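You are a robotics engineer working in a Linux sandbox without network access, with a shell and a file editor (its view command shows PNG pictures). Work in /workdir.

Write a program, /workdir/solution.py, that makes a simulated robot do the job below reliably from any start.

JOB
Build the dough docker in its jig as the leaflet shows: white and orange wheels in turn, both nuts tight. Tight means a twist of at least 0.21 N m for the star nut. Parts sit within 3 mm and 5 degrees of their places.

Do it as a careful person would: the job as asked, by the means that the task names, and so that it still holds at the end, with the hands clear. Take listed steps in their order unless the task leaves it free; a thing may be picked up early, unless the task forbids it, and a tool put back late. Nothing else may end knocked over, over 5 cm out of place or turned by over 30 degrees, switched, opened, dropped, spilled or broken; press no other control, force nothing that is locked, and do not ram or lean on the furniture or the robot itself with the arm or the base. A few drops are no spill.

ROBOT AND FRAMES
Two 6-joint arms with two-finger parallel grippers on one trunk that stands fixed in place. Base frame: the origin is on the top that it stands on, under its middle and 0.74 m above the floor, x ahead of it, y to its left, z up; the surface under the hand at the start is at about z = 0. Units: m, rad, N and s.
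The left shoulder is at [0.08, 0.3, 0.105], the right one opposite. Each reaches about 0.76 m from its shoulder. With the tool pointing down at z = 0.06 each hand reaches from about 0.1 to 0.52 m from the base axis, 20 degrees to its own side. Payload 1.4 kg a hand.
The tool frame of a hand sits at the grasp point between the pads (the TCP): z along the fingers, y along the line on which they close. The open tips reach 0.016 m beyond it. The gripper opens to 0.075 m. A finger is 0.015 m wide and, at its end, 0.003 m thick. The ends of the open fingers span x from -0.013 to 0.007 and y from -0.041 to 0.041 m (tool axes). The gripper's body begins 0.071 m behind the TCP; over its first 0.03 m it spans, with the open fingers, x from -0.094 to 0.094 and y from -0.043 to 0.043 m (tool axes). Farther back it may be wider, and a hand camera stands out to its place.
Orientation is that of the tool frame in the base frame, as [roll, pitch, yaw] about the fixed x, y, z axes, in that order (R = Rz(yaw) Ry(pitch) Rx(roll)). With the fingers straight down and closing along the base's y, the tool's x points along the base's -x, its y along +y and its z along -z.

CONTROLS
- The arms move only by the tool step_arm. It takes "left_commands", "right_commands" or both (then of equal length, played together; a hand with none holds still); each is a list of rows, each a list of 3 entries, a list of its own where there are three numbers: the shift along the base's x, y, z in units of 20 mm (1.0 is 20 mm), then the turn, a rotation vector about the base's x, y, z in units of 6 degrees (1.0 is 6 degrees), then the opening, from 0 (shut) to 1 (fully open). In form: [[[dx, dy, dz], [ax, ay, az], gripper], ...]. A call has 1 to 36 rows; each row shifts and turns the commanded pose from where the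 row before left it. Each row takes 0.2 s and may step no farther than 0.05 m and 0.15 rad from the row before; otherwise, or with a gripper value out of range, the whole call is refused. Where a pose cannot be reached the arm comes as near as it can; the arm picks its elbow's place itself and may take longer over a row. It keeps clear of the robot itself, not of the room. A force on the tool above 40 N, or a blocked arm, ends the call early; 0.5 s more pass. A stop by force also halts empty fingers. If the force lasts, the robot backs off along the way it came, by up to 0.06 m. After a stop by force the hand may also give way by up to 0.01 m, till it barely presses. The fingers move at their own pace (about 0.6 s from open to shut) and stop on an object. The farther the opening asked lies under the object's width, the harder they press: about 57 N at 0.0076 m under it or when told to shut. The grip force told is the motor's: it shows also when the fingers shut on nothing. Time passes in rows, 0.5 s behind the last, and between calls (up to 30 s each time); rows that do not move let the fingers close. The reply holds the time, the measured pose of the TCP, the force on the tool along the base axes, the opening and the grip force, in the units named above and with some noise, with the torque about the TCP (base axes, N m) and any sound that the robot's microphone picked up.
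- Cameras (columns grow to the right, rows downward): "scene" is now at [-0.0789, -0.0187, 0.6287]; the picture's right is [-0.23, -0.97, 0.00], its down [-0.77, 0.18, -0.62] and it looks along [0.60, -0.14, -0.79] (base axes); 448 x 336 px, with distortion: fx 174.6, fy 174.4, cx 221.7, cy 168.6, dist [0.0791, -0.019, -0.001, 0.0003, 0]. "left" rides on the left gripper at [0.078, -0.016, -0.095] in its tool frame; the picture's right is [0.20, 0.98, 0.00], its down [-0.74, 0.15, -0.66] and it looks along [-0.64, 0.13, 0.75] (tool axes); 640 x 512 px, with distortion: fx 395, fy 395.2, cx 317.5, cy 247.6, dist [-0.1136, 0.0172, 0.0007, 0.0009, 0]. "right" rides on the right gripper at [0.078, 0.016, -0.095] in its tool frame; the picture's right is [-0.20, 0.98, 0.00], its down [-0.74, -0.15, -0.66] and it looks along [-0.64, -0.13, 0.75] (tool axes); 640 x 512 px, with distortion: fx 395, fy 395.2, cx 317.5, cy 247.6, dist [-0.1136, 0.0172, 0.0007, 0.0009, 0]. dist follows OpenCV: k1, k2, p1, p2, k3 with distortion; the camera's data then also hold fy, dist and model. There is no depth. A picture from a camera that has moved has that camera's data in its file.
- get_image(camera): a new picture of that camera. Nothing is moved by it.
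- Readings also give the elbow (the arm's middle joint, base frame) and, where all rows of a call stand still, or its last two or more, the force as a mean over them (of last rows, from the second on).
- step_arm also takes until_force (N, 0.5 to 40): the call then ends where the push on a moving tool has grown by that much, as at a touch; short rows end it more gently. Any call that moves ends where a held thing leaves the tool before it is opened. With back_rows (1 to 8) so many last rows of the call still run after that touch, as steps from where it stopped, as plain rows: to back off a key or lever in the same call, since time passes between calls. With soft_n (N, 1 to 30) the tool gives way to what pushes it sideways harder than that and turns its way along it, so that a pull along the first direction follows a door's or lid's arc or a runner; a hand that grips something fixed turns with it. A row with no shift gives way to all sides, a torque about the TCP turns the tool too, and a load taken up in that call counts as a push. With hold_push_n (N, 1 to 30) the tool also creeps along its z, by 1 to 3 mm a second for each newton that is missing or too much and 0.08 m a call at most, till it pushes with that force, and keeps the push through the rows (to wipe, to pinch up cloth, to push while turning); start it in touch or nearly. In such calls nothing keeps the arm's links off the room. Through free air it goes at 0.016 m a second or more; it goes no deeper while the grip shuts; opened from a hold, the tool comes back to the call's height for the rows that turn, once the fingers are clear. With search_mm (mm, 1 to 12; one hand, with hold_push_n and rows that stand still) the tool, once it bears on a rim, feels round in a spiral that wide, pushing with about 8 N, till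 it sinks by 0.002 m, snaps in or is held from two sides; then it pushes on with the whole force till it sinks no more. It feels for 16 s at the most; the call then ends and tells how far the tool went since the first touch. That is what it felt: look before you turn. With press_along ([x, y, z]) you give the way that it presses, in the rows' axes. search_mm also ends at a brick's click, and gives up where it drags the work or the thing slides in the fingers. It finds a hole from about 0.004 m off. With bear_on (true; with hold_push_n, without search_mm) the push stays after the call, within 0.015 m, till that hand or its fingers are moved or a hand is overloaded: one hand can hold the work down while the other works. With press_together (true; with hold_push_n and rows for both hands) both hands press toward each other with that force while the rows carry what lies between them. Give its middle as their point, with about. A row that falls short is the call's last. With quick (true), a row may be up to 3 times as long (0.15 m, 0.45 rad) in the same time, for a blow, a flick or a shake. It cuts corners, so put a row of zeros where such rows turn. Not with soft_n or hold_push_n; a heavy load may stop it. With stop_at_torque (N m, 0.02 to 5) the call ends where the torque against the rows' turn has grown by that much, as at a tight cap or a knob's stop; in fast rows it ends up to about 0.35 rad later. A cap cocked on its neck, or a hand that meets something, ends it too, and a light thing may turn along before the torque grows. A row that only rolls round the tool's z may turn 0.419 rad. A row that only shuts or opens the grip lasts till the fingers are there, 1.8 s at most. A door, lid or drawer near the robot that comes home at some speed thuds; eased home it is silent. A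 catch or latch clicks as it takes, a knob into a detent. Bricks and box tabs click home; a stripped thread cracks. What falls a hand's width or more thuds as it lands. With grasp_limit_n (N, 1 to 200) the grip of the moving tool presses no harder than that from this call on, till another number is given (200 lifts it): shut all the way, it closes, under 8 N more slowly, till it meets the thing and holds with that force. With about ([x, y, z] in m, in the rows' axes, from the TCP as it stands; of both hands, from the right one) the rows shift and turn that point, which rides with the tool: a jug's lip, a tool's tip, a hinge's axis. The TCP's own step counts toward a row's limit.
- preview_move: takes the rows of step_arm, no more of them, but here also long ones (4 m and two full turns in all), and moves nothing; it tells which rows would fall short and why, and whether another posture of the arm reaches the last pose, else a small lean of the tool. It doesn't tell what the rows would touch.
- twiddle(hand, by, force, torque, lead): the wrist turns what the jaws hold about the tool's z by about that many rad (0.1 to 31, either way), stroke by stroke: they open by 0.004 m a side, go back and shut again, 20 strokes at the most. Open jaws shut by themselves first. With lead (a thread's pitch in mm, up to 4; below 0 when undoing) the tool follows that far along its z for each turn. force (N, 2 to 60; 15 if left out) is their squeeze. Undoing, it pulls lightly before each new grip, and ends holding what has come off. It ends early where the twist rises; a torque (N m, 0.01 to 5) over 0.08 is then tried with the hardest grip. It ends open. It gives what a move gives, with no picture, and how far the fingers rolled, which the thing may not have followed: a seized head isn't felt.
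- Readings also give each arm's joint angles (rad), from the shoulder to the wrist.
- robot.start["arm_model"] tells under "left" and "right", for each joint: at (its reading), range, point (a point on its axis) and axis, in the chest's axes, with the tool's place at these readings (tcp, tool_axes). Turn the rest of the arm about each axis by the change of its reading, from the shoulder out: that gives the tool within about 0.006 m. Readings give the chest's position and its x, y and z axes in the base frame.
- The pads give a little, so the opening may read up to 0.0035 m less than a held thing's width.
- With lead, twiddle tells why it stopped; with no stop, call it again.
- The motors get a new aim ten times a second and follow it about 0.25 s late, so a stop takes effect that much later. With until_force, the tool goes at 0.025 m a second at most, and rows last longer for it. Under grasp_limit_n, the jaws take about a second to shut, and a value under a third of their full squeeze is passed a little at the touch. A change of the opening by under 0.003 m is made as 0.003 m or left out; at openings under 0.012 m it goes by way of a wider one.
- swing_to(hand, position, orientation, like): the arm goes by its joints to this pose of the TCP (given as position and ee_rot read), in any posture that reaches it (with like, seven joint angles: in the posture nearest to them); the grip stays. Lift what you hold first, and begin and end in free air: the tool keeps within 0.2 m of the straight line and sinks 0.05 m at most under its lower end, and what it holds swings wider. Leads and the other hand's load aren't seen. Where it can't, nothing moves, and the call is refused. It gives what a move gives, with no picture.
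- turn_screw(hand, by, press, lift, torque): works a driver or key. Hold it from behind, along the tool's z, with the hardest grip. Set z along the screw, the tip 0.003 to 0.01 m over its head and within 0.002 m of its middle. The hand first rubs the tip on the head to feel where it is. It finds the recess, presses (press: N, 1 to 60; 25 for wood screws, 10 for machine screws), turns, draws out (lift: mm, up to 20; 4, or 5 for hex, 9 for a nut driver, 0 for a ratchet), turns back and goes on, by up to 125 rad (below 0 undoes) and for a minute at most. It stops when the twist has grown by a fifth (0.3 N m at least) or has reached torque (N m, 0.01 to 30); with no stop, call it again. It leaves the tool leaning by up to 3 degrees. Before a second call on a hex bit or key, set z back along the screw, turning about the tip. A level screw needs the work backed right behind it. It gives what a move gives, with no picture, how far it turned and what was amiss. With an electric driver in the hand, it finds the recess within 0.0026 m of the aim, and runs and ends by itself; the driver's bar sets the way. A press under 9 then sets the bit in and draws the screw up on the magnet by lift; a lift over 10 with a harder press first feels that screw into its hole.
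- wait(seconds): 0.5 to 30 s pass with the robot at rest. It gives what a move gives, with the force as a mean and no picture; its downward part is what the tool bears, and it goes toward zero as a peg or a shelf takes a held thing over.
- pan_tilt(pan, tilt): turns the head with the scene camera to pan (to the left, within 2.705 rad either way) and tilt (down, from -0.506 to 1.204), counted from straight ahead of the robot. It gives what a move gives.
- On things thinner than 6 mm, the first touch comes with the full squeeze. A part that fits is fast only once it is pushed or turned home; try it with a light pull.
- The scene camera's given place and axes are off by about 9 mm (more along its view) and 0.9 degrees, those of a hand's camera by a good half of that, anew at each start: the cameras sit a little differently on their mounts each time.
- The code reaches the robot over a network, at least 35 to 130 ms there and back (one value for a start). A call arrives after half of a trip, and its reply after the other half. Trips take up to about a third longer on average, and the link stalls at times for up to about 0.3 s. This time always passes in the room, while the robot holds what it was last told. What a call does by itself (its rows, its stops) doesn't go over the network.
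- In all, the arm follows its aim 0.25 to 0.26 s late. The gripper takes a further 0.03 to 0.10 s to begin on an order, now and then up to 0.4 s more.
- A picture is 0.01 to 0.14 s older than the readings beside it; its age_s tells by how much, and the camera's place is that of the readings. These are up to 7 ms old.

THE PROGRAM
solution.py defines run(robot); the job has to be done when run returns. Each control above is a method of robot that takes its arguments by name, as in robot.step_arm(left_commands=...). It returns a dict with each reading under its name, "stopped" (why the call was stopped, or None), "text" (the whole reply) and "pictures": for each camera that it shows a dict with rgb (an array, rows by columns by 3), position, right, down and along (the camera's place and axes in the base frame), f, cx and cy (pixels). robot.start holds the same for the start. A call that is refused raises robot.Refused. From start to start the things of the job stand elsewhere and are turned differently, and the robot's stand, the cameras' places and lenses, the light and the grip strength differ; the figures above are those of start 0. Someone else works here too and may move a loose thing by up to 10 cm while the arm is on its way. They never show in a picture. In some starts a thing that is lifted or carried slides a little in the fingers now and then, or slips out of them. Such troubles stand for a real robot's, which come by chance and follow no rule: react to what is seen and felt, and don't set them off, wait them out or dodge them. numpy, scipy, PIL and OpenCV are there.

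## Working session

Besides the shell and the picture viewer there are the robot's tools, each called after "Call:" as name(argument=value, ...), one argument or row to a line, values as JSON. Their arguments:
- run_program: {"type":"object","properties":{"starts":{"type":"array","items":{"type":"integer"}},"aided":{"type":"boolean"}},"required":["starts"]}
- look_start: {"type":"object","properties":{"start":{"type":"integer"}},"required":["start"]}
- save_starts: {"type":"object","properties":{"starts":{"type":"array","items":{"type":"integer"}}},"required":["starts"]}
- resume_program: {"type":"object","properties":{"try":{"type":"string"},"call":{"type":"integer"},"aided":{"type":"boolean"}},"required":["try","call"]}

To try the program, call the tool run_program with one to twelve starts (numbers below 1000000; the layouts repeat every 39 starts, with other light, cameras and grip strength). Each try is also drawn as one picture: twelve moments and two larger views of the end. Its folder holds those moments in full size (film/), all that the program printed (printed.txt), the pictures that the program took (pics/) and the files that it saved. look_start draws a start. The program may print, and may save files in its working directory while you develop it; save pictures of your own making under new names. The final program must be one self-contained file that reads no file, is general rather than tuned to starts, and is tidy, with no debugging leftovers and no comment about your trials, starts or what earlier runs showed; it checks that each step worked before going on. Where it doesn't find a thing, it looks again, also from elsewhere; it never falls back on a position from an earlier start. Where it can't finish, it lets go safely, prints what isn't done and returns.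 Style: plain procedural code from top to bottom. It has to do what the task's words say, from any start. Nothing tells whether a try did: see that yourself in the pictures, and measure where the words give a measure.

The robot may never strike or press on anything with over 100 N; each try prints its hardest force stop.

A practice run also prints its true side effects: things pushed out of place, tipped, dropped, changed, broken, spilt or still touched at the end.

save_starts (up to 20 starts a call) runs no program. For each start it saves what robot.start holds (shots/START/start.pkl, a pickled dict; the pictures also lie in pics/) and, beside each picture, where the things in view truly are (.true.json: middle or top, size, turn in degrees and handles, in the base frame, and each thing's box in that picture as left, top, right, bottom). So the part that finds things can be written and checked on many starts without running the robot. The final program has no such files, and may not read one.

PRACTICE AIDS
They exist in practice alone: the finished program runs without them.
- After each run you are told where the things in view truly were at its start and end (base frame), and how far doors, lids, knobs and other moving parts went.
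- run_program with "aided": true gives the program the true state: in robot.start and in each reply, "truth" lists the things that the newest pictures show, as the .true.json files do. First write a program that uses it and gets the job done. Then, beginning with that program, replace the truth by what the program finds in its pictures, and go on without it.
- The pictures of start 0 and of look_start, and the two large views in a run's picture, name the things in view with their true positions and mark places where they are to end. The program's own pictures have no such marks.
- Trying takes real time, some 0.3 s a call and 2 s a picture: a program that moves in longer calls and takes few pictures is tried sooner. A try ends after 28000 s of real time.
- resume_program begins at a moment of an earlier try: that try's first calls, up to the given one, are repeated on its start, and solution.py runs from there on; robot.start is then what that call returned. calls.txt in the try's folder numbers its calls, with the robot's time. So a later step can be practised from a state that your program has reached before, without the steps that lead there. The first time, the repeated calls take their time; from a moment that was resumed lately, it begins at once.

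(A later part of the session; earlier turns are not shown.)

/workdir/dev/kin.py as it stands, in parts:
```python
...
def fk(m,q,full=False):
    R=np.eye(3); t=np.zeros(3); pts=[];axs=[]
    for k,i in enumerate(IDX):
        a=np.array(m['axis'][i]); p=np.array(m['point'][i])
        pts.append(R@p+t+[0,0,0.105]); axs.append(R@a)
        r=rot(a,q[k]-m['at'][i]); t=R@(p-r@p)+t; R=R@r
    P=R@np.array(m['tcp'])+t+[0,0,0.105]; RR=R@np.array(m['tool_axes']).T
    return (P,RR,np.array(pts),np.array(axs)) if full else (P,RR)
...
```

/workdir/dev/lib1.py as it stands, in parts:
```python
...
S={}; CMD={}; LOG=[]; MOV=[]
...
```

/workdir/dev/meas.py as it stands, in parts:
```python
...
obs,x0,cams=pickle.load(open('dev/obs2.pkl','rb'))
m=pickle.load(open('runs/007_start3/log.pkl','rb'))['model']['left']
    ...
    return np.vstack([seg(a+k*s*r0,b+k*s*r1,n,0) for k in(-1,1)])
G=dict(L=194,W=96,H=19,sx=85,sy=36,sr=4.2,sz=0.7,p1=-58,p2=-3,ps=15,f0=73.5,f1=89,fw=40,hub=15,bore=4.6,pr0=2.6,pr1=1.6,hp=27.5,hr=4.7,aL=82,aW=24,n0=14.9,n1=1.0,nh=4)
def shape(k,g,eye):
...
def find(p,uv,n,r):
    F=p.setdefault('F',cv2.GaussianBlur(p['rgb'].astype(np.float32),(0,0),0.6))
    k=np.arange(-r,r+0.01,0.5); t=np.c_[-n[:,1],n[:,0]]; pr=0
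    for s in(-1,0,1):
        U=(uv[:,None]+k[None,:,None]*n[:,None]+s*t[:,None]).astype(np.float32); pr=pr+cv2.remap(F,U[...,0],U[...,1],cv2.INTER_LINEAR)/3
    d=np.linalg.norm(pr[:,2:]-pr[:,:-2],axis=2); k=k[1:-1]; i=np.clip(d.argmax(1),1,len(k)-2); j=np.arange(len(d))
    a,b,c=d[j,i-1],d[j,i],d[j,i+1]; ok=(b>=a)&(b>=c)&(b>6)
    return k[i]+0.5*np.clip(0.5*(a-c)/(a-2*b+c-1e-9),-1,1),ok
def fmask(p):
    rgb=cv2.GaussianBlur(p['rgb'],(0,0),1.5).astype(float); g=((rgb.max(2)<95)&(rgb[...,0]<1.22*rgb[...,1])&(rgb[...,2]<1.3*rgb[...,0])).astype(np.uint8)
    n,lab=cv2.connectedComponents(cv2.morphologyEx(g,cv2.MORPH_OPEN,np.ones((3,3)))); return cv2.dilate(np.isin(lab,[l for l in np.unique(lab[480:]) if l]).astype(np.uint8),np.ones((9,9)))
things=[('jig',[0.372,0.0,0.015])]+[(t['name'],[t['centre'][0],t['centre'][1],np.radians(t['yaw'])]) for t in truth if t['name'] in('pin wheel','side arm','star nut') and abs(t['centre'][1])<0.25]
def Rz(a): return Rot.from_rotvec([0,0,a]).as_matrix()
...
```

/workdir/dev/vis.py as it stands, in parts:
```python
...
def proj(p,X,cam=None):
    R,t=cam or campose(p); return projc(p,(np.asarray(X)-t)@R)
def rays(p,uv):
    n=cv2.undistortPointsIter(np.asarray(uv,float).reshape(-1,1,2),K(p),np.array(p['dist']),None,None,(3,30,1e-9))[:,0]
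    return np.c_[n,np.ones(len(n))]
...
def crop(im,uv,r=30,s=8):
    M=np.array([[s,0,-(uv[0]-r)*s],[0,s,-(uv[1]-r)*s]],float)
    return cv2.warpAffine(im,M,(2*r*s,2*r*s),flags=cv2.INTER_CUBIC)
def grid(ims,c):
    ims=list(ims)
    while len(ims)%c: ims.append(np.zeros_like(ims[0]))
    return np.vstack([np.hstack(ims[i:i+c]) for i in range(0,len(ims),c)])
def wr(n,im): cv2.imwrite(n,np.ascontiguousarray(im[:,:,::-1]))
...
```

View /workdir/dev/m.png

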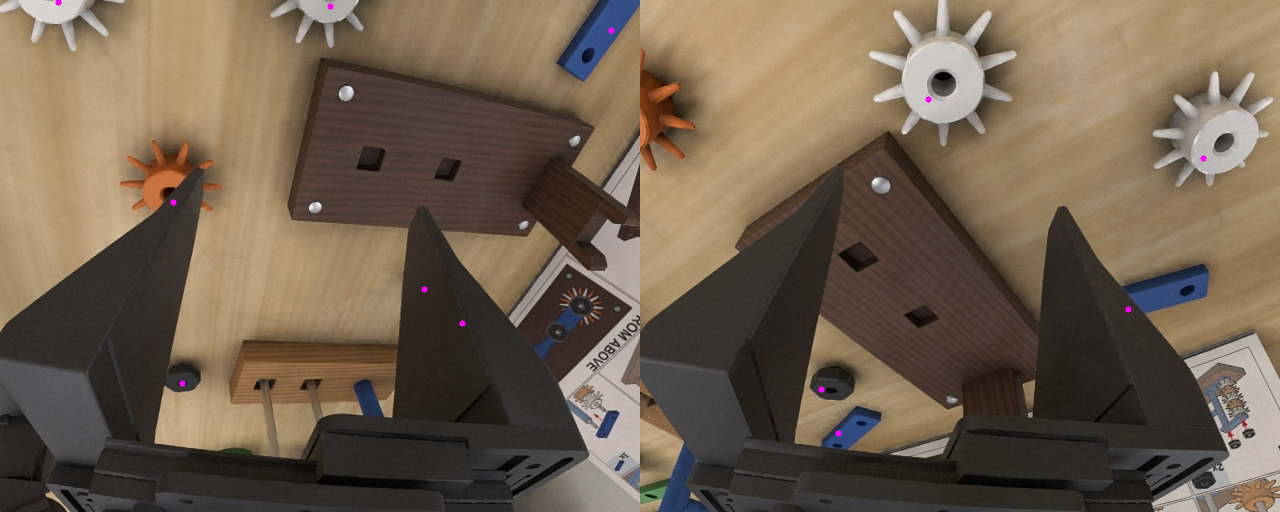

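```bash
cd /workdir; cat > dev/meas2.py <<'E'
import sys; sys.path.insert(0,'dev')
from meas import *
keys=list(G); NT=len(things); NO=len(obs)
# params: off6 fl6 cam6 | geometry | things | per-image dq
def unpack(x): return x[:6],x[6:12],x[12:18],dict(zip(keys,x[18:18+len(keys)])),x[18+len(keys):18+len(keys)+3*NT].reshape(-1,3),x[18+len(keys)+3*NT:].reshape(-1,6)
HY=np.radians([.17,.04,.03,.05,.08,.1])
def cam_(x,i):
    off,fl,cam,g,ps,dq=unpack(x); o=obs[i]
    P,R=fk(m,o['q']+off+fl*o['g']+dq[i]+(HY*np.sign(o['q']-o['qc']) if o['qc'] is not None else 0))
    return R@o['Rm']@Rot.from_rotvec(cam[3:]).as_matrix(),P+R@(o['tm']+cam[:3])
def pts(x,i,tl,cam=None):
    off,fl,cam_p,g,ps,dq=unpack(x); cam=cam or cam_(x,i); U=[];N=[]
    for j in tl:
        R=Rz(ps[j,2]); t=np.r_[ps[j,:2],0]; E=shape(things[j][0],g,(cam[1]-t)@R*1000); X=E[:,:3]@R.T+t
        u=proj(obs[i]['p'],X,cam); d=proj(obs[i]['p'],X+1e-4*E[:,3:]@R.T,cam)-u; d/=np.linalg.norm(d,axis=1)[:,None]
        U.append(u);N.append(np.c_[-d[:,1],d[:,0]])
    return np.vstack(U),np.vstack(N)
x=np.r_[x0[:18],list(G.values()),np.ravel([t[1] for t in things]),np.zeros(6*NO)]
a=np.radians(-1.35); x[0]=-a; jg=x0[18:21]; n0=18+len(keys)
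x[n0:n0+2]=(Rz(a)@np.r_[jg[:2]-[0.06,0.3],0])[:2]+[0.06,0.3]; x[n0+2]=jg[2]+a
prior=x.copy(); prior[:18]=0
sg=np.r_[np.ones(6)*0.05,np.ones(6)*0.001,np.ones(3)*0.006,np.ones(3)*0.01,[2.0]*len(keys),[1,1,1],[0.0004,0.0004,0.05]*(NT-1),np.tile(np.radians([.12,.05,.05,.1,.1,.1]),NO)]
fm=[fmask(o['p']) for o in obs]
for it,r in enumerate((9,7,5,4,3,2.5,2,2,2)):
    A=np.diag(1/sg**2); b=(prior-x)/sg**2; es=[]
    for i,o in enumerate(obs):
        cam=cam_(x,i); ps=unpack(x)[4]
        tl=[j for j in range(NT) if (c:=(np.r_[ps[j,:2],0.01]-cam[1])@cam[0])[2]>0.05 and abs(c[0]/c[2])<0.9 and abs(c[1]/c[2])<0.7 and (j==0 or np.linalg.norm(c)<0.33)]
        u,n=pts(x,i,tl); d,ok=find(o['p'],u,n,r); ui=np.clip(u.round().astype(int),0,[639,511]); ok&=(u>6).all(1)&(u<[633,505]).all(1)&(fm[i][ui[:,1],ui[:,0]]==0)
        idx=list(range(n0))+[n0+3*j+k for j in tl for k in range(3)]+list(range(n0+3*NT+6*i,n0+3*NT+6*i+6)); J=[]
        for k in idx:
            h=1e-3 if 18<=k<n0 else 1e-6; y=x.copy(); y[k]+=h; J.append(((pts(y,i,tl,cam if 18<=k<n0+3*NT else None)[0]-u)*n).sum(1)/h)
        J=np.array(J).T[ok]; d=d[ok]; w=1/(1+(d/(r/4))**2)**(1 if it<4 else 2)/0.5**2; A[np.ix_(idx,idx)]+=J.T@(J*w[:,None]); b[idx]+=J.T@(w*d); es+=list(d)
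        o['dbg']=(u[ok],n[ok],d)
    x+=np.linalg.solve(A,b); print(it,len(es),np.median(np.abs(es)))
off,fl,cam,g,ps,dq=unpack(x); sd=np.sqrt(np.diag(np.linalg.inv(A)))
print(np.degrees(off),np.degrees(fl),cam[:3]*1000,np.degrees(cam[3:])); print({k:(round(v,2),round(s,2)) for (k,v),s in zip(g.items(),sd[18:])})
print(ps[0]*1000); print((ps-[t[1] for t in things])[1:]*[1000,1000,57.3]); print(np.degrees(dq).std(0))
pickle.dump((x,[cam_(x,i) for i in range(NO)],g,ps,off,fl,cam),open('dev/obs3.pkl','wb'))
ims=[]
for k in (15,30,29,31):
    im=cv2.resize(obs[k]['p']['rgb'][:330],None,fx=1.5,fy=1.5,interpolation=cv2.INTER_CUBIC)
    for u,n,d in zip(*obs[k]['dbg']): cv2.circle(im,tuple(((u+0.5)*1.5-0.5).round().astype(int)),1,(0,255,0) if abs(d)<0.6 else (255,0,0),-1)
    ims.append(im)
wr('dev/m.png',grid(ims,2))
E
time python3 dev/meas2.py
```

```text
0 7843 1.5948719829320908
1 7602 0.7482913210988045
2 7026 0.46996233239769936
3 6596 0.3612781688570976
4 6214 0.2755719795823097
5 5906 0.21390537172555923
6 5549 0.1783512681722641
7 5543 0.16880521178245544
8 5560 0.16616187244653702
[ 1.53 -0.19  0.02  1.13  2.92  0.02] [ 0.    0.05 -0.01  0.01 -0.03  0.  ] [ 0.09  2.9  -7.53] [-0.22 -0.14 -0.23]
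{'L': (np.float64(196.17), np.float64(0.16)), 'W': (np.float64(95.76), np.float64(0.08)), 'H': (np.float64(20.24), np.float64(0.06)), 'sx': (np.float64(85.35), np.float64(0.07)), 'sy': (np.float64(36.08), np.float64(0.03)), 'sr': (np.float64(3.94), np.float64(0.02)), 'sz': (np.float64(1.44), np.float64(0.03)), 'p1': (np.float64(-58.35), np.float64(0.06)), 'p2': (np.float64(-3.43), np.float64(0.04)), 'ps': (np.float64(15.2), np.float64(0.03)), 'f0': (np.float64(73.02), np.float64(0.09)), 'f1': (np.float64(88.18), np.float64(0.11)), 'fw': (np.float64(39.56), np.float64(0.08)), 'hub': (np.float64(14.03), np.float64(0.05)), 'bore': (np.float64(4.26), np.float64(0.06)), 'pr0': (np.float64(2.26), np.float64(0.03)), 'pr1': (np.float64(0.95), np.float64(0.04)), 'hp': (np.float64(27.34), np.float64(0.14)), 'hr': (np.float64(4.79), np.float64(0.12)), 'aL': (np.float64(83.47), np.float64(0.17)), 'aW': (np.float64(17.32), np.float64(0.19)), 'n0': (np.float64(13.73), np.float64(0.11)), 'n1': (np.float64(3.05), np.float64(0.14)), 'nh': (np.float64(5.42), np.float64(0.15))}
[365.64  30.17 -13.03]
[[-0.36 -1.85  0.51]
 [-0.32 -0.1  -0.43]
 [ 1.41  0.32  1.78]
 [ 0.46  0.57  2.05]
 [-0.24  0.15 -0.41]
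 [-0.56 -0.14 -0.72]
 [ 0.    0.    0.  ]
 [ 1.18  0.25 -4.28]]
[0.07 0.05 0.04 0.07 0.07 0.08]
real	0m35.943s
user	0m37.962s
sys	0m0.213s
```

View /workdir/dev/m.png

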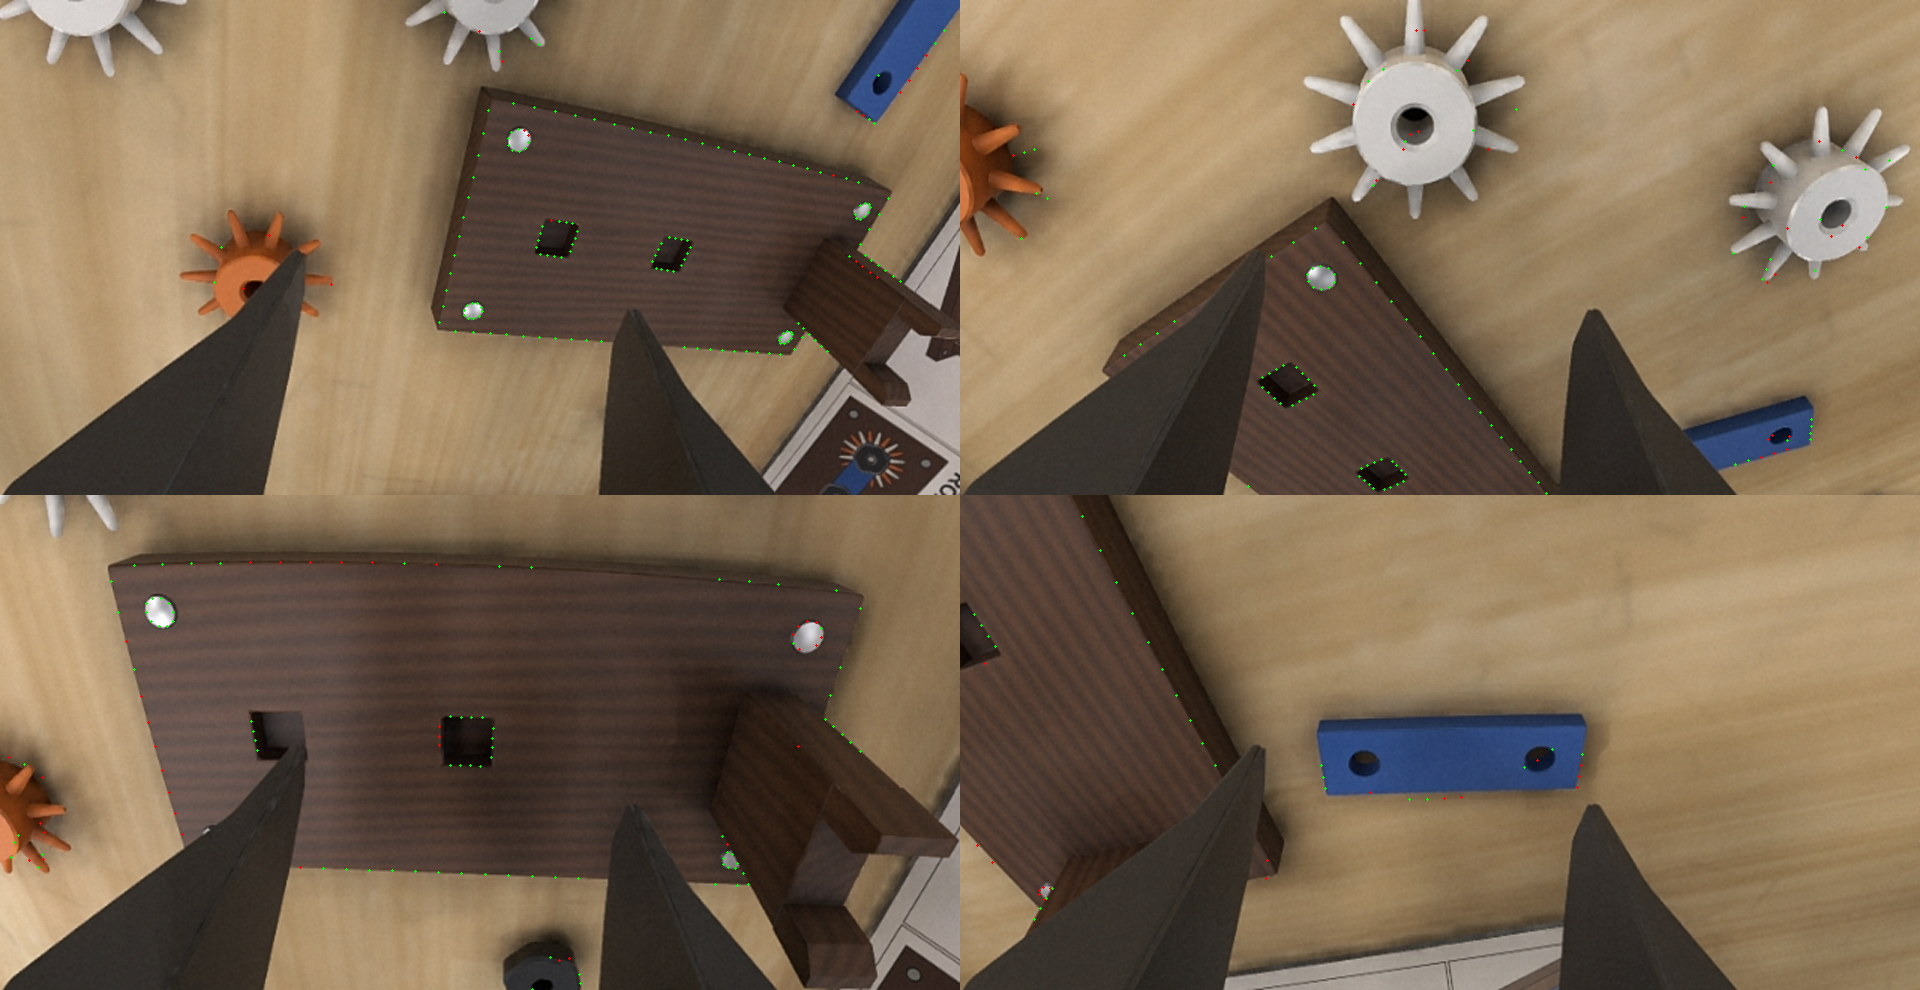

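```bash
cd /workdir; python3 - <<'E'
s=open('dev/meas2.py').read()
s=s.replace("fm=[fmask","""man=[(30,[.266,.112,.022],(302.7,82)),(30,[.348,.201,.022],(584,142)),(31,[.448-.0057,.145-.0269,.008],(269.5,178.5)),(31,[.448+.0057,.145+.0269,.008],(386,175.5)),(30,[.402,-.073,.016],(192,383)),(15,[.202,-.003,.022],(170,194)),(15,[.211,-.198,.016],(183,378))]
def r0(y):
    z=x.copy(); z[:18]=y[:18]; H=y[21]; R=Rz(y[20]); S=np.array([[a*.0853,b*.0361,H+.0014] for a in(-1,1) for b in(-1,1)])@R.T+[y[18],y[19],0]
    return np.r_[np.concatenate([(proj(o['p'],S[o['ids']],cam_(z,i))-o['uv']).ravel() for i,o in enumerate(obs)]),np.concatenate([proj(obs[i]['p'],[X],cam_(z,i))[0]-u for i,X,u in man]),y[:18]/sg[:18]]
rr=least_squares(r0,np.r_[x[:18],x[n0:n0+3],0.016],x_scale=0.01); y=rr.x; print(y[18:]*1000,rr.fun[-32:-18]); x[:18]=y[:18]; x[n0:n0+3]=y[18:21]; x[18+keys.index('H')]=y[21]*1000
fm=[fmask""").replace("(9,7,5,4,3,2.5,2,2,2)","(5,4,4,3,3,2.5,2,2,2)").replace("{k:(round(v,2),round(s,2))","{k:round(float(v),2)")
open('dev/meas2.py','w').write(s)
E
sed -i "s/L=194,W=96,H=19,sx=85,sy=36,sr=4.2,sz=0.7,p1=-58,p2=-3,ps=15,f0=73.5,f1=89,fw=40/L=196,W=96,H=19,sx=85.3,sy=36,sr=4,sz=1.4,p1=-58.3,p2=-3.4,ps=15.2,f0=73,f1=88.2,fw=39.6/" dev/meas.py; python3 dev/meas2.py
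```

```text
[371.15  28.98  -2.95  20.32] [-0.05  1.56 -2.87  0.67 -2.06  2.81 -3.52  2.57  0.31  0.49  5.74 -2.56  3.45 -1.45]
0 7914 0.9622524119913578
1 8179 0.4197949767112732
2 8327 0.30361661314964294
3 8280 0.2417244017124176
4 8318 0.21885892003774643
5 8204 0.19627194106578827
6 7989 0.177728533744812
7 7986 0.1724282056093216
8 7987 0.1712552011013031
[ 0.88  0.62 -1.62  0.88  2.96  0.1 ] [ 0.   -0.    0.2   0.04 -0.03 -0.03] [-0.91  2.64 -4.4 ] [-0.09 -0.11 -0.15]
{'L': 196.53, 'W': 95.77, 'H': 17.6, 'sx': 85.49, 'sy': 36.1, 'sr': 3.93, 'sz': 1.42, 'p1': -58.51, 'p2': -3.56, 'ps': 15.17, 'f0': 72.97, 'f1': 88.3, 'fw': 39.56, 'hub': 14.87, 'bore': 4.44, 'pr0': 2.22, 'pr1': 1.56, 'hp': 27.53, 'hr': 4.73, 'aL': 81.59, 'aW': 23.69, 'n0': 15.25, 'n1': -0.66, 'nh': 3.18}
[372.7   30.39  -0.83]
[[-1.07  0.17  0.02]
 [ 0.06 -0.4   0.03]
 [-1.34  0.93  0.45]
 [ 0.16  1.8  -0.26]
 [-0.58  0.97 -0.27]
 [-0.69  0.87  0.37]
 [ 0.    0.    0.  ]
 [-0.92  0.6  -0.35]]
[0.1  0.05 0.05 0.11 0.11 0.09]
```

View /workdir/dev/m.png

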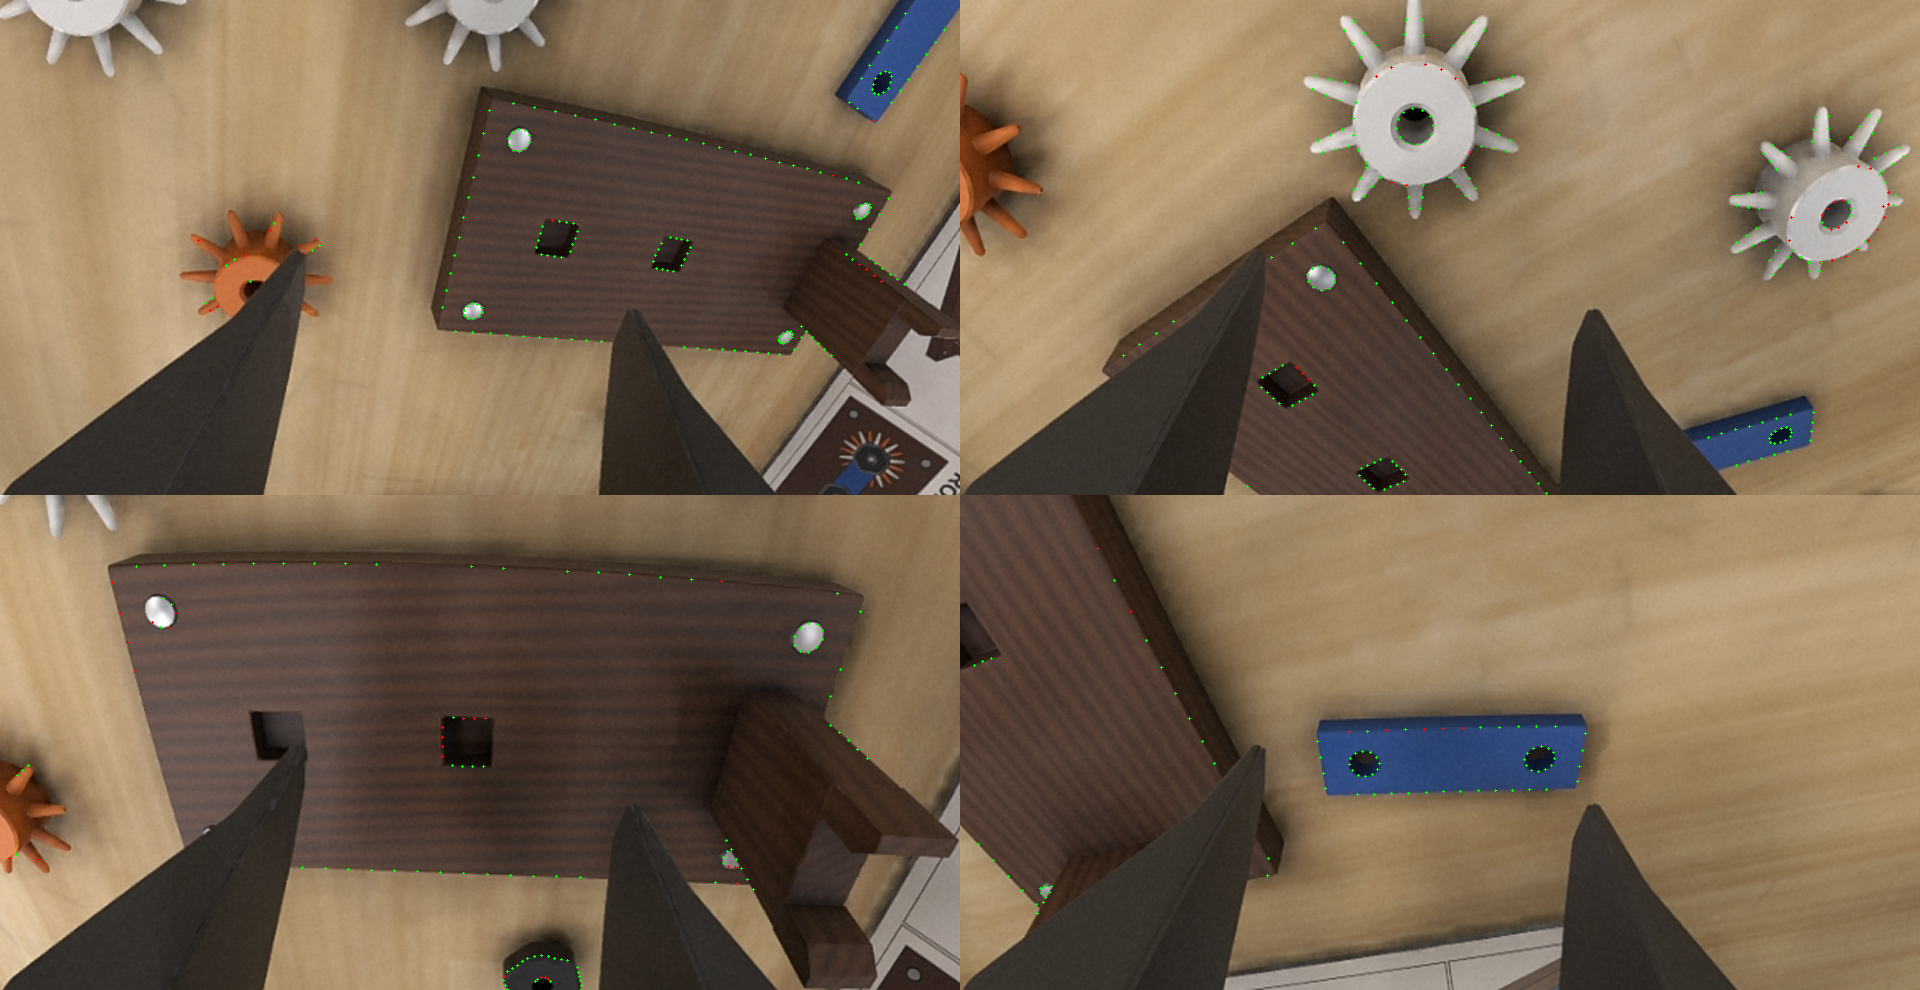

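```bash
cd /workdir
python3 - <<'E'
import sys; sys.path.insert(0,'dev')
from vis import *
def c(run,n,uv,r,s):
    im=cv2.imread(f'runs/{run}/pics/{n}.png')[::-1,::-1,::-1].copy(); return (255*(crop(im,uv,r,s)/255.)**0.6).astype(np.uint8)
ims=[c('007_start3','084_right',(250,390),120,4),c('007_start3','086_right',(280,392),120,4),c('006_start3','097_right',(200,300),160,3),c('007_start3','093_right',(240,392),120,4)]
wr('dev/m.png',cv2.resize(grid(ims,2),None,fx=0.8,fy=0.8))
E
```

```text
(no output)
```

View /workdir/dev/m.png

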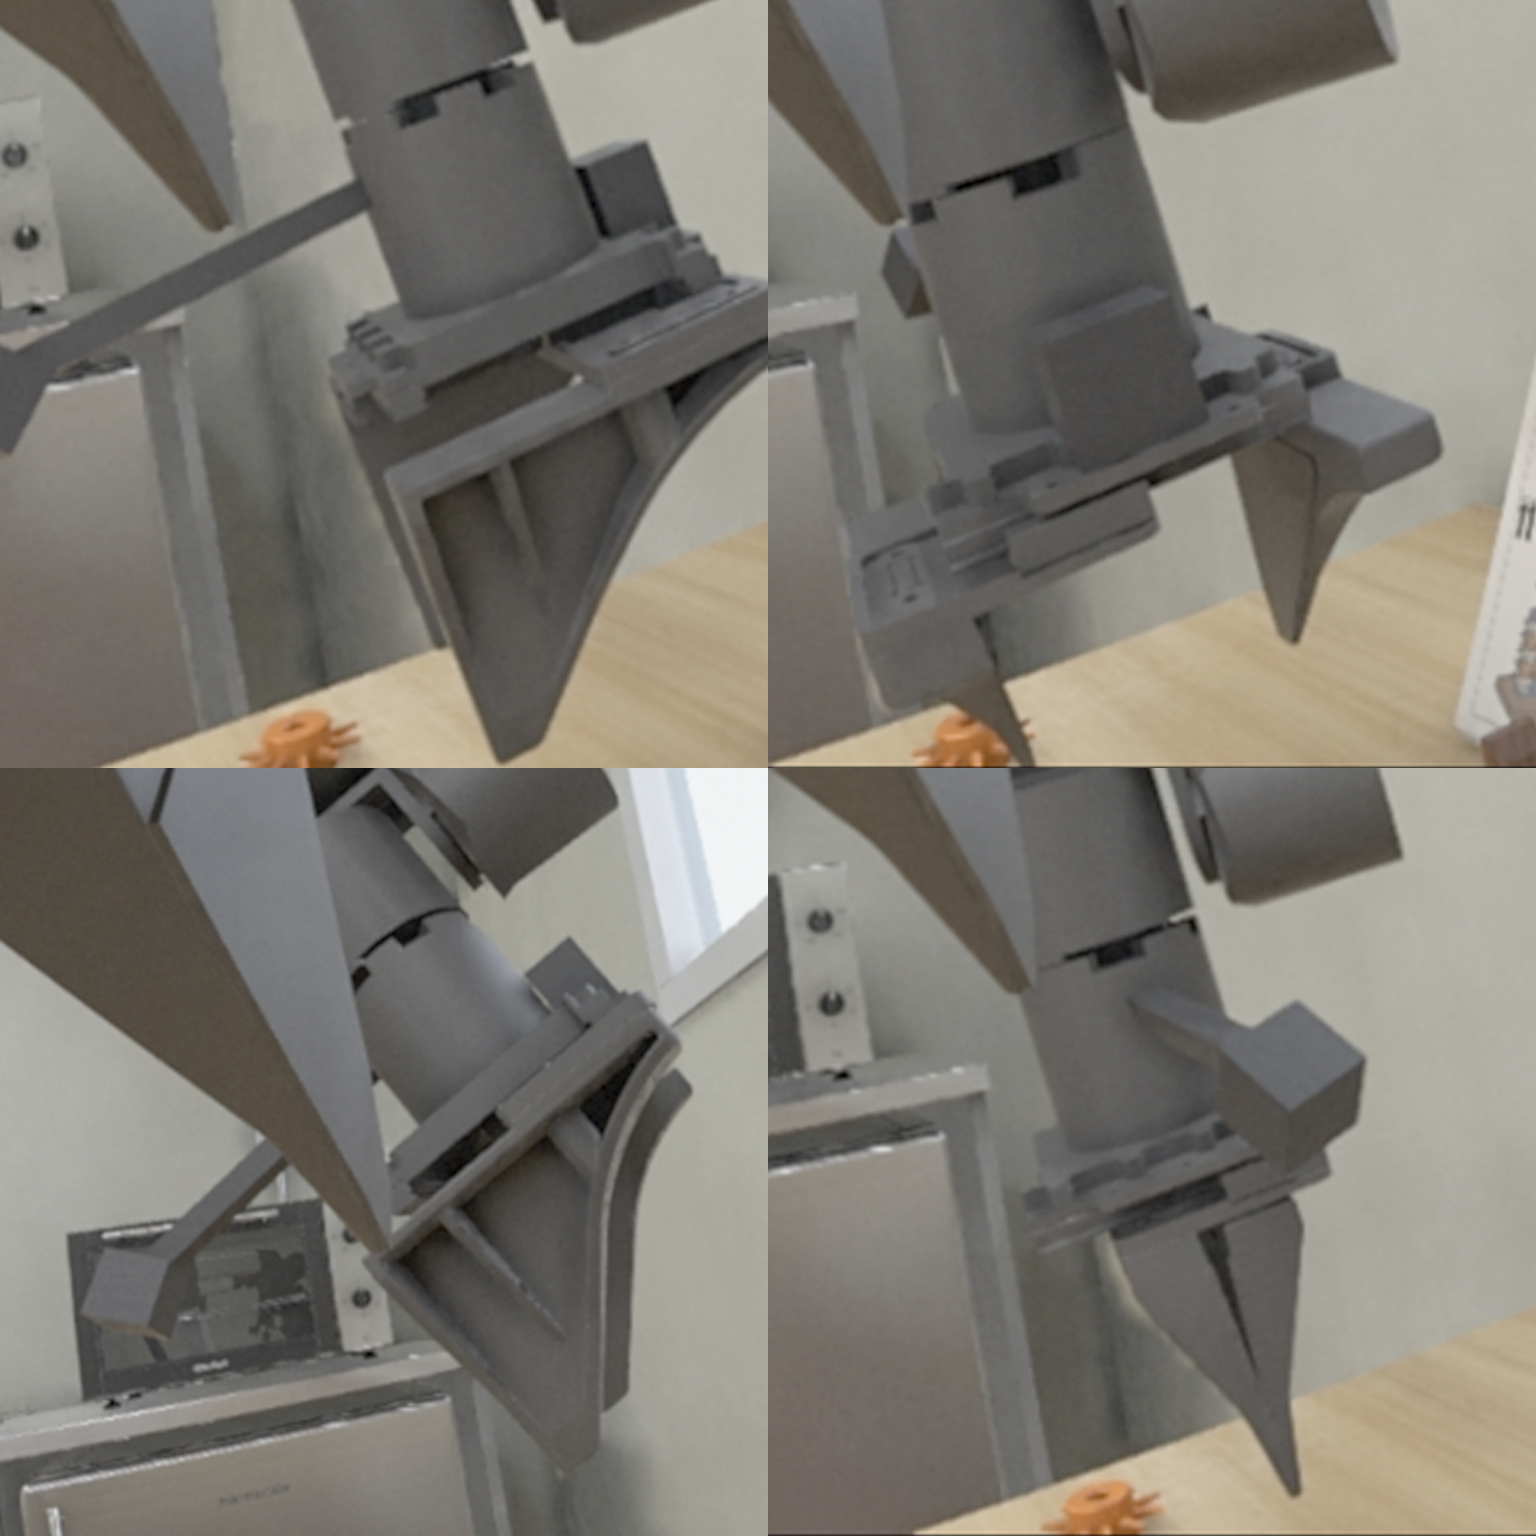

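```bash
cd /workdir; python3 - <<'E'
import sys; sys.path.insert(0,'dev')
from vis import *
L=pickle.load(open('runs/007_start3/log.pkl','rb'))['log']
ls=[l for l in L if l['h']=='left']; ims=[]
for l in (ls[15],ls[-2]):
    print(l['read']['left_width']); im=(255*(l['pic']['rgb'][150:]/255.)**0.55).astype(np.uint8); im=cv2.resize(im,None,fx=2,fy=2,interpolation=cv2.INTER_CUBIC)
    ims.append(im)
wr('dev/m.png',grid(ims,1))
E
```

```text
0.0751
0.0148
```

View /workdir/dev/m.png

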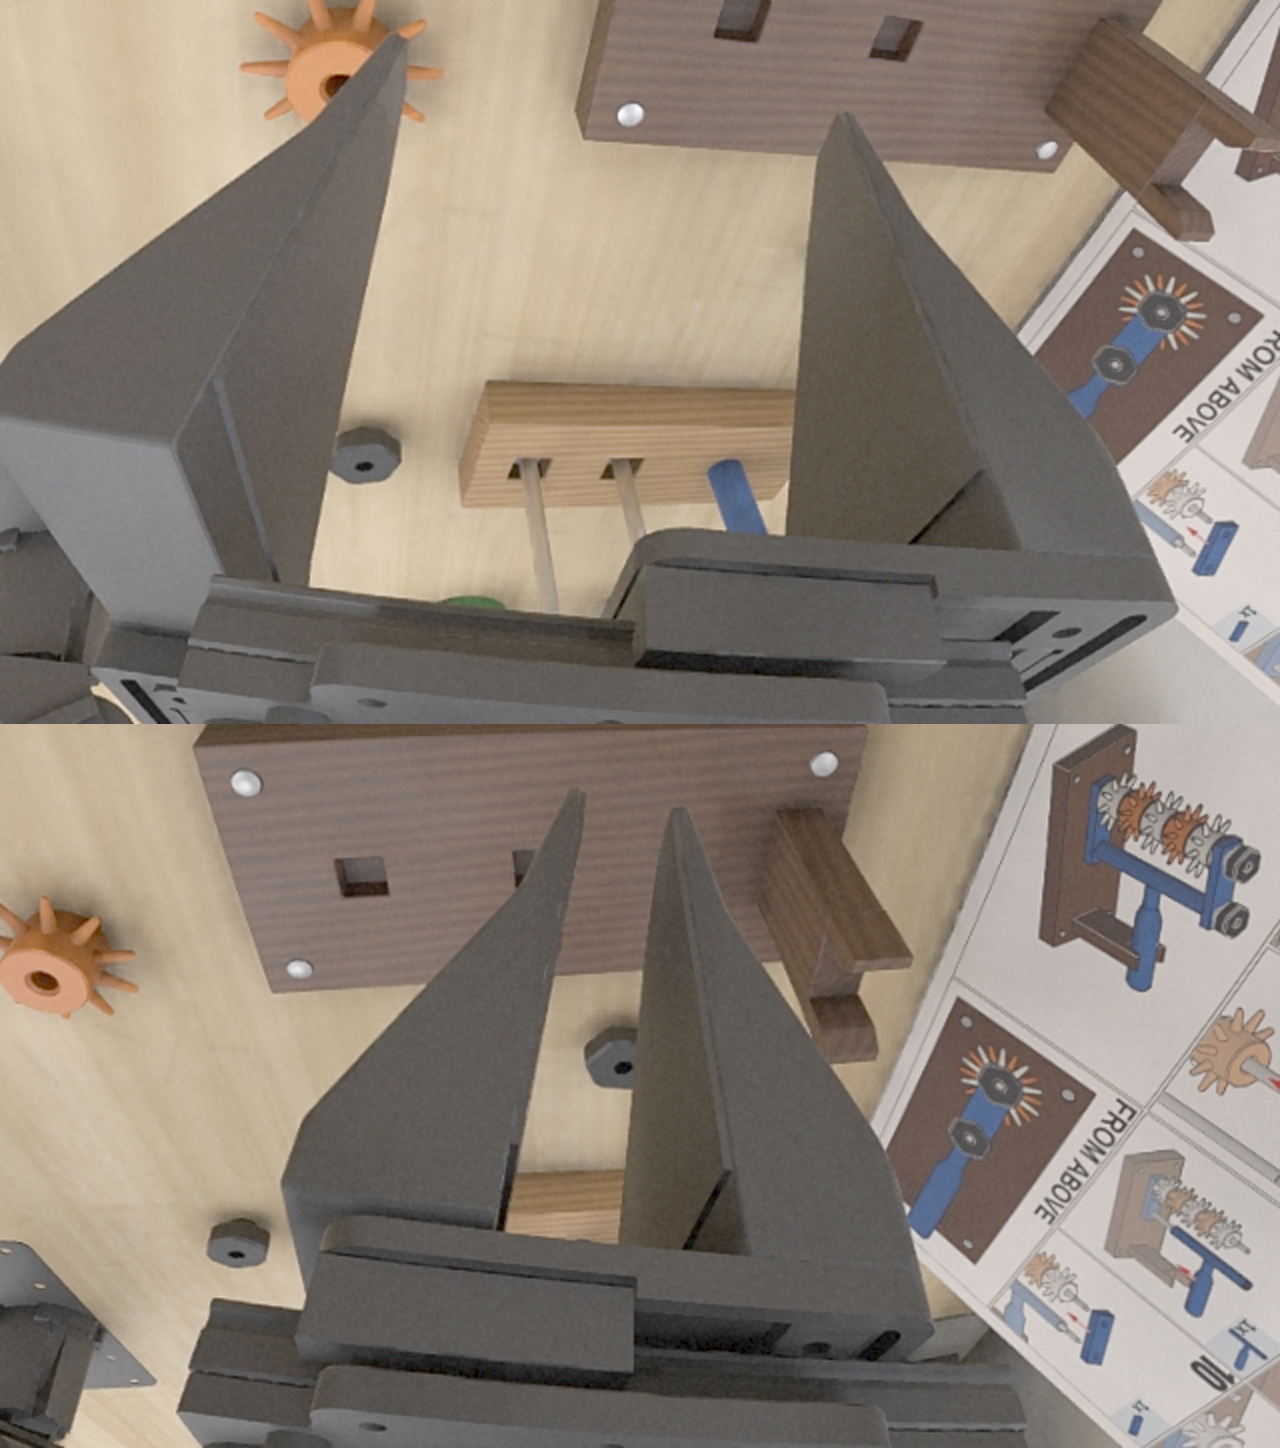

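```bash
cd /workdir; python3 - <<'E'
import sys; sys.path.insert(0,'dev')
from vis import *
np.set_printoptions(precision=1,suppress=True)
obs,_,_=pickle.load(open('dev/obs2.pkl','rb')); x,cams,g,ps,off,fl,cam=pickle.load(open('dev/obs3.pkl','rb'))
o=obs[15]; R=o['Rm']@Rot.from_rotvec(cam[3:]).as_matrix(); t=o['tm']+cam[:3]; p=o['p']
def ray(u,v,k): return (rays(p,[[(u+.5)/2-.5,(v-724*k+.5)/2-.5+150]])@R.T)[0]
def tri(n,a,b,s):
    d0,d1=ray(*a,0),ray(*b,1); sh=np.array([0,s*(0.0751-0.0148)/2,0])
    k=np.linalg.lstsq(np.c_[d0,-d1],sh,rcond=None)[0]; X=t+k[0]*d0; print(n,X*1000,'res',np.linalg.norm(k[0]*d0-k[1]*d1-sh)*1000)
tri('R tip in',(837,114),(672,809),1);tri('R tip out',(848,115),(686,809),1);tri('R tip far',(818,158),(657,852),1)
tri('R notch',(982,470),(726,1168),1);tri('R out knee1',(918,225),(730,915),1);tri('R out knee2',(1100,435),(872,1135),1);tri('R base out',(1177,606),(935,1330),1);tri('R slider',(645,568),(318,1257),1);tri('R slider2',(935,577),(634,1279),1)
tri('L tip in',(406,40),(585,792),-1);tri('L tip out',(396,35),(573,789),-1);tri('L notch',(218,378),(512,1143),-1);tri('L knee',(310,125),(520,905),-1);tri('L knee2',(20,345),(307,1113),-1); tri('L base',(175,443),(497,1208),-1)
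def ony(n,u,v,k,y):
    d=ray(u,v,k); print(n,(t+d*(y-t[1])/d[1])*1000)
for u,v in ((818,158),(805,280),(795,400),(787,530),(837,114),(890,255),(982,470),(1015,548)): ony('R inner',u,v,0,0.03755)
E
```

```text
R tip in [ 5.2 37.6 15.9] res 0.19217219669884678
R tip out [ 4.6 40.2 17.3] res 0.04677254367395561
R tip far [-3.4 36.7 13.6] res 0.3913868550657318
R notch [  6.9  40.6 -54.2] res 0.1469131227027712
R out knee1 [  5.7  45.1 -11.7] res 0.5001917506016111
R out knee2 [  9.   57.4 -49.4] res 0.12463190084833906
R base out [  4.8  62.  -68.3] res 0.6463872254754133
R slider [  4.8   2.2 -67.2] res 0.09825174224355447
R slider2 [  7.6  30.7 -67.3] res 0.019383033585159994
L tip in [  5.  -37.9  15.6] res 0.4176956030469769
L tip out [  4.6 -40.   17.2] res 0.02404171761616889
L notch [  5.3 -42.1 -53. ] res 0.004840453962800721
L knee [  6.3 -45.1 -12. ] res 3.1381702012013823
L knee2 [  4.6 -63.4 -52.5] res 0.13590617920504042
L base [  6.8 -42.7 -61.6] res 0.2662339529404303
R inner [-4.7 37.6 15.5]
R inner [-19.7  37.6  -1.5]
R inner [-32.4  37.6 -18.7]
R inner [-43.9  37.5 -37.4]
R inner [ 5.2 37.5 15.8]
R inner [  6.9  37.5 -20.8]
R inner [ 10.9  37.6 -56.8]
R inner [ 12.   37.5 -66. ]
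```

```bash
cd /workdir
python3 - <<'E'
import sys; sys.path.insert(0,'dev')
from kin import *
np.set_printoptions(precision=5,suppress=True,linewidth=200)
for h in('left','right'):
    A=[];B=[]
    for s in range(39):
        d=pickle.load(open(f'shots/{s}/start.pkl','rb'))
        P,R,pts,axs=fk(d['arm_model'][h],np.array([0,0,np.pi/2,0,np.pi/2,0]),True); A.append(np.vstack([pts,P,R])); B.append(d['chest position'])
    print(np.mean(A,0),np.std(A,0).max(),np.mean(B,0))
    C=[]
    for s in range(39):
        d=pickle.load(open(f'shots/{s}/start.pkl','rb')); p=d['pictures'][h]; R=Rot.from_euler('xyz',d[h+'_ee_rot']).as_matrix()
        C.append(np.r_[(p['position']-d[h+'_position'])@R,p['right']@R,p['along']@R,p['f'],p['fy'],p['cx'],p['cy'],p['dist']])
    print(np.mean(C,0),np.std(C,0))
E
```

```text
[[ 0.06     0.3      0.0641 ]
 [ 0.08     0.29997  0.105  ]
 [ 0.07998  0.29998  0.36903]
 [ 0.32499  0.29997  0.42904]
 [ 0.39899  0.3      0.46853]
 [ 0.43429  0.3      0.42903]
 [ 0.56529  0.29999  0.38504]
 [ 0.00001  0.       1.     ]
 [-0.       1.      -0.     ]
 [-1.00002  0.       0.00001]] 9.279170252785848e-05 [-0.00003  0.00001  0.105  ]
[  0.07783  -0.01608  -0.09458   0.20281   0.97921   0.00001  -0.64299   0.13316   0.75422 395.      395.2     317.5     247.6      -0.1136    0.0172    0.0007    0.0009    0.     ] [0.0002  0.00017 0.00015 0.00104 0.00024 0.00097 0.00074 0.00104 0.00063 0.      0.      0.      0.      0.      0.      0.      0.      0.     ]
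[[ 0.06    -0.3      0.0641 ]
 [ 0.08    -0.29999  0.105  ]
 [ 0.07997 -0.29998  0.36903]
 [ 0.32498 -0.29997  0.42905]
 [ 0.399   -0.3      0.46855]
 [ 0.43428 -0.3      0.42905]
 [ 0.56529 -0.3      0.38505]
 [ 0.00002 -0.       0.99999]
 [ 0.       1.      -0.     ]
 [-1.       0.       0.00002]] 9.161680112002382e-05 [-0.00003  0.00001  0.105  ]
[  0.07789   0.01618  -0.09533  -0.20319   0.97914  -0.00002  -0.64297  -0.13342   0.75418 395.      395.2     317.5     247.6      -0.1136    0.0172    0.0007    0.0009    0.     ] [0.00041 0.00034 0.00026 0.00094 0.00019 0.00108 0.00066 0.00098 0.00057 0.      0.      0.      0.      0.      0.      0.      0.      0.     ]
```

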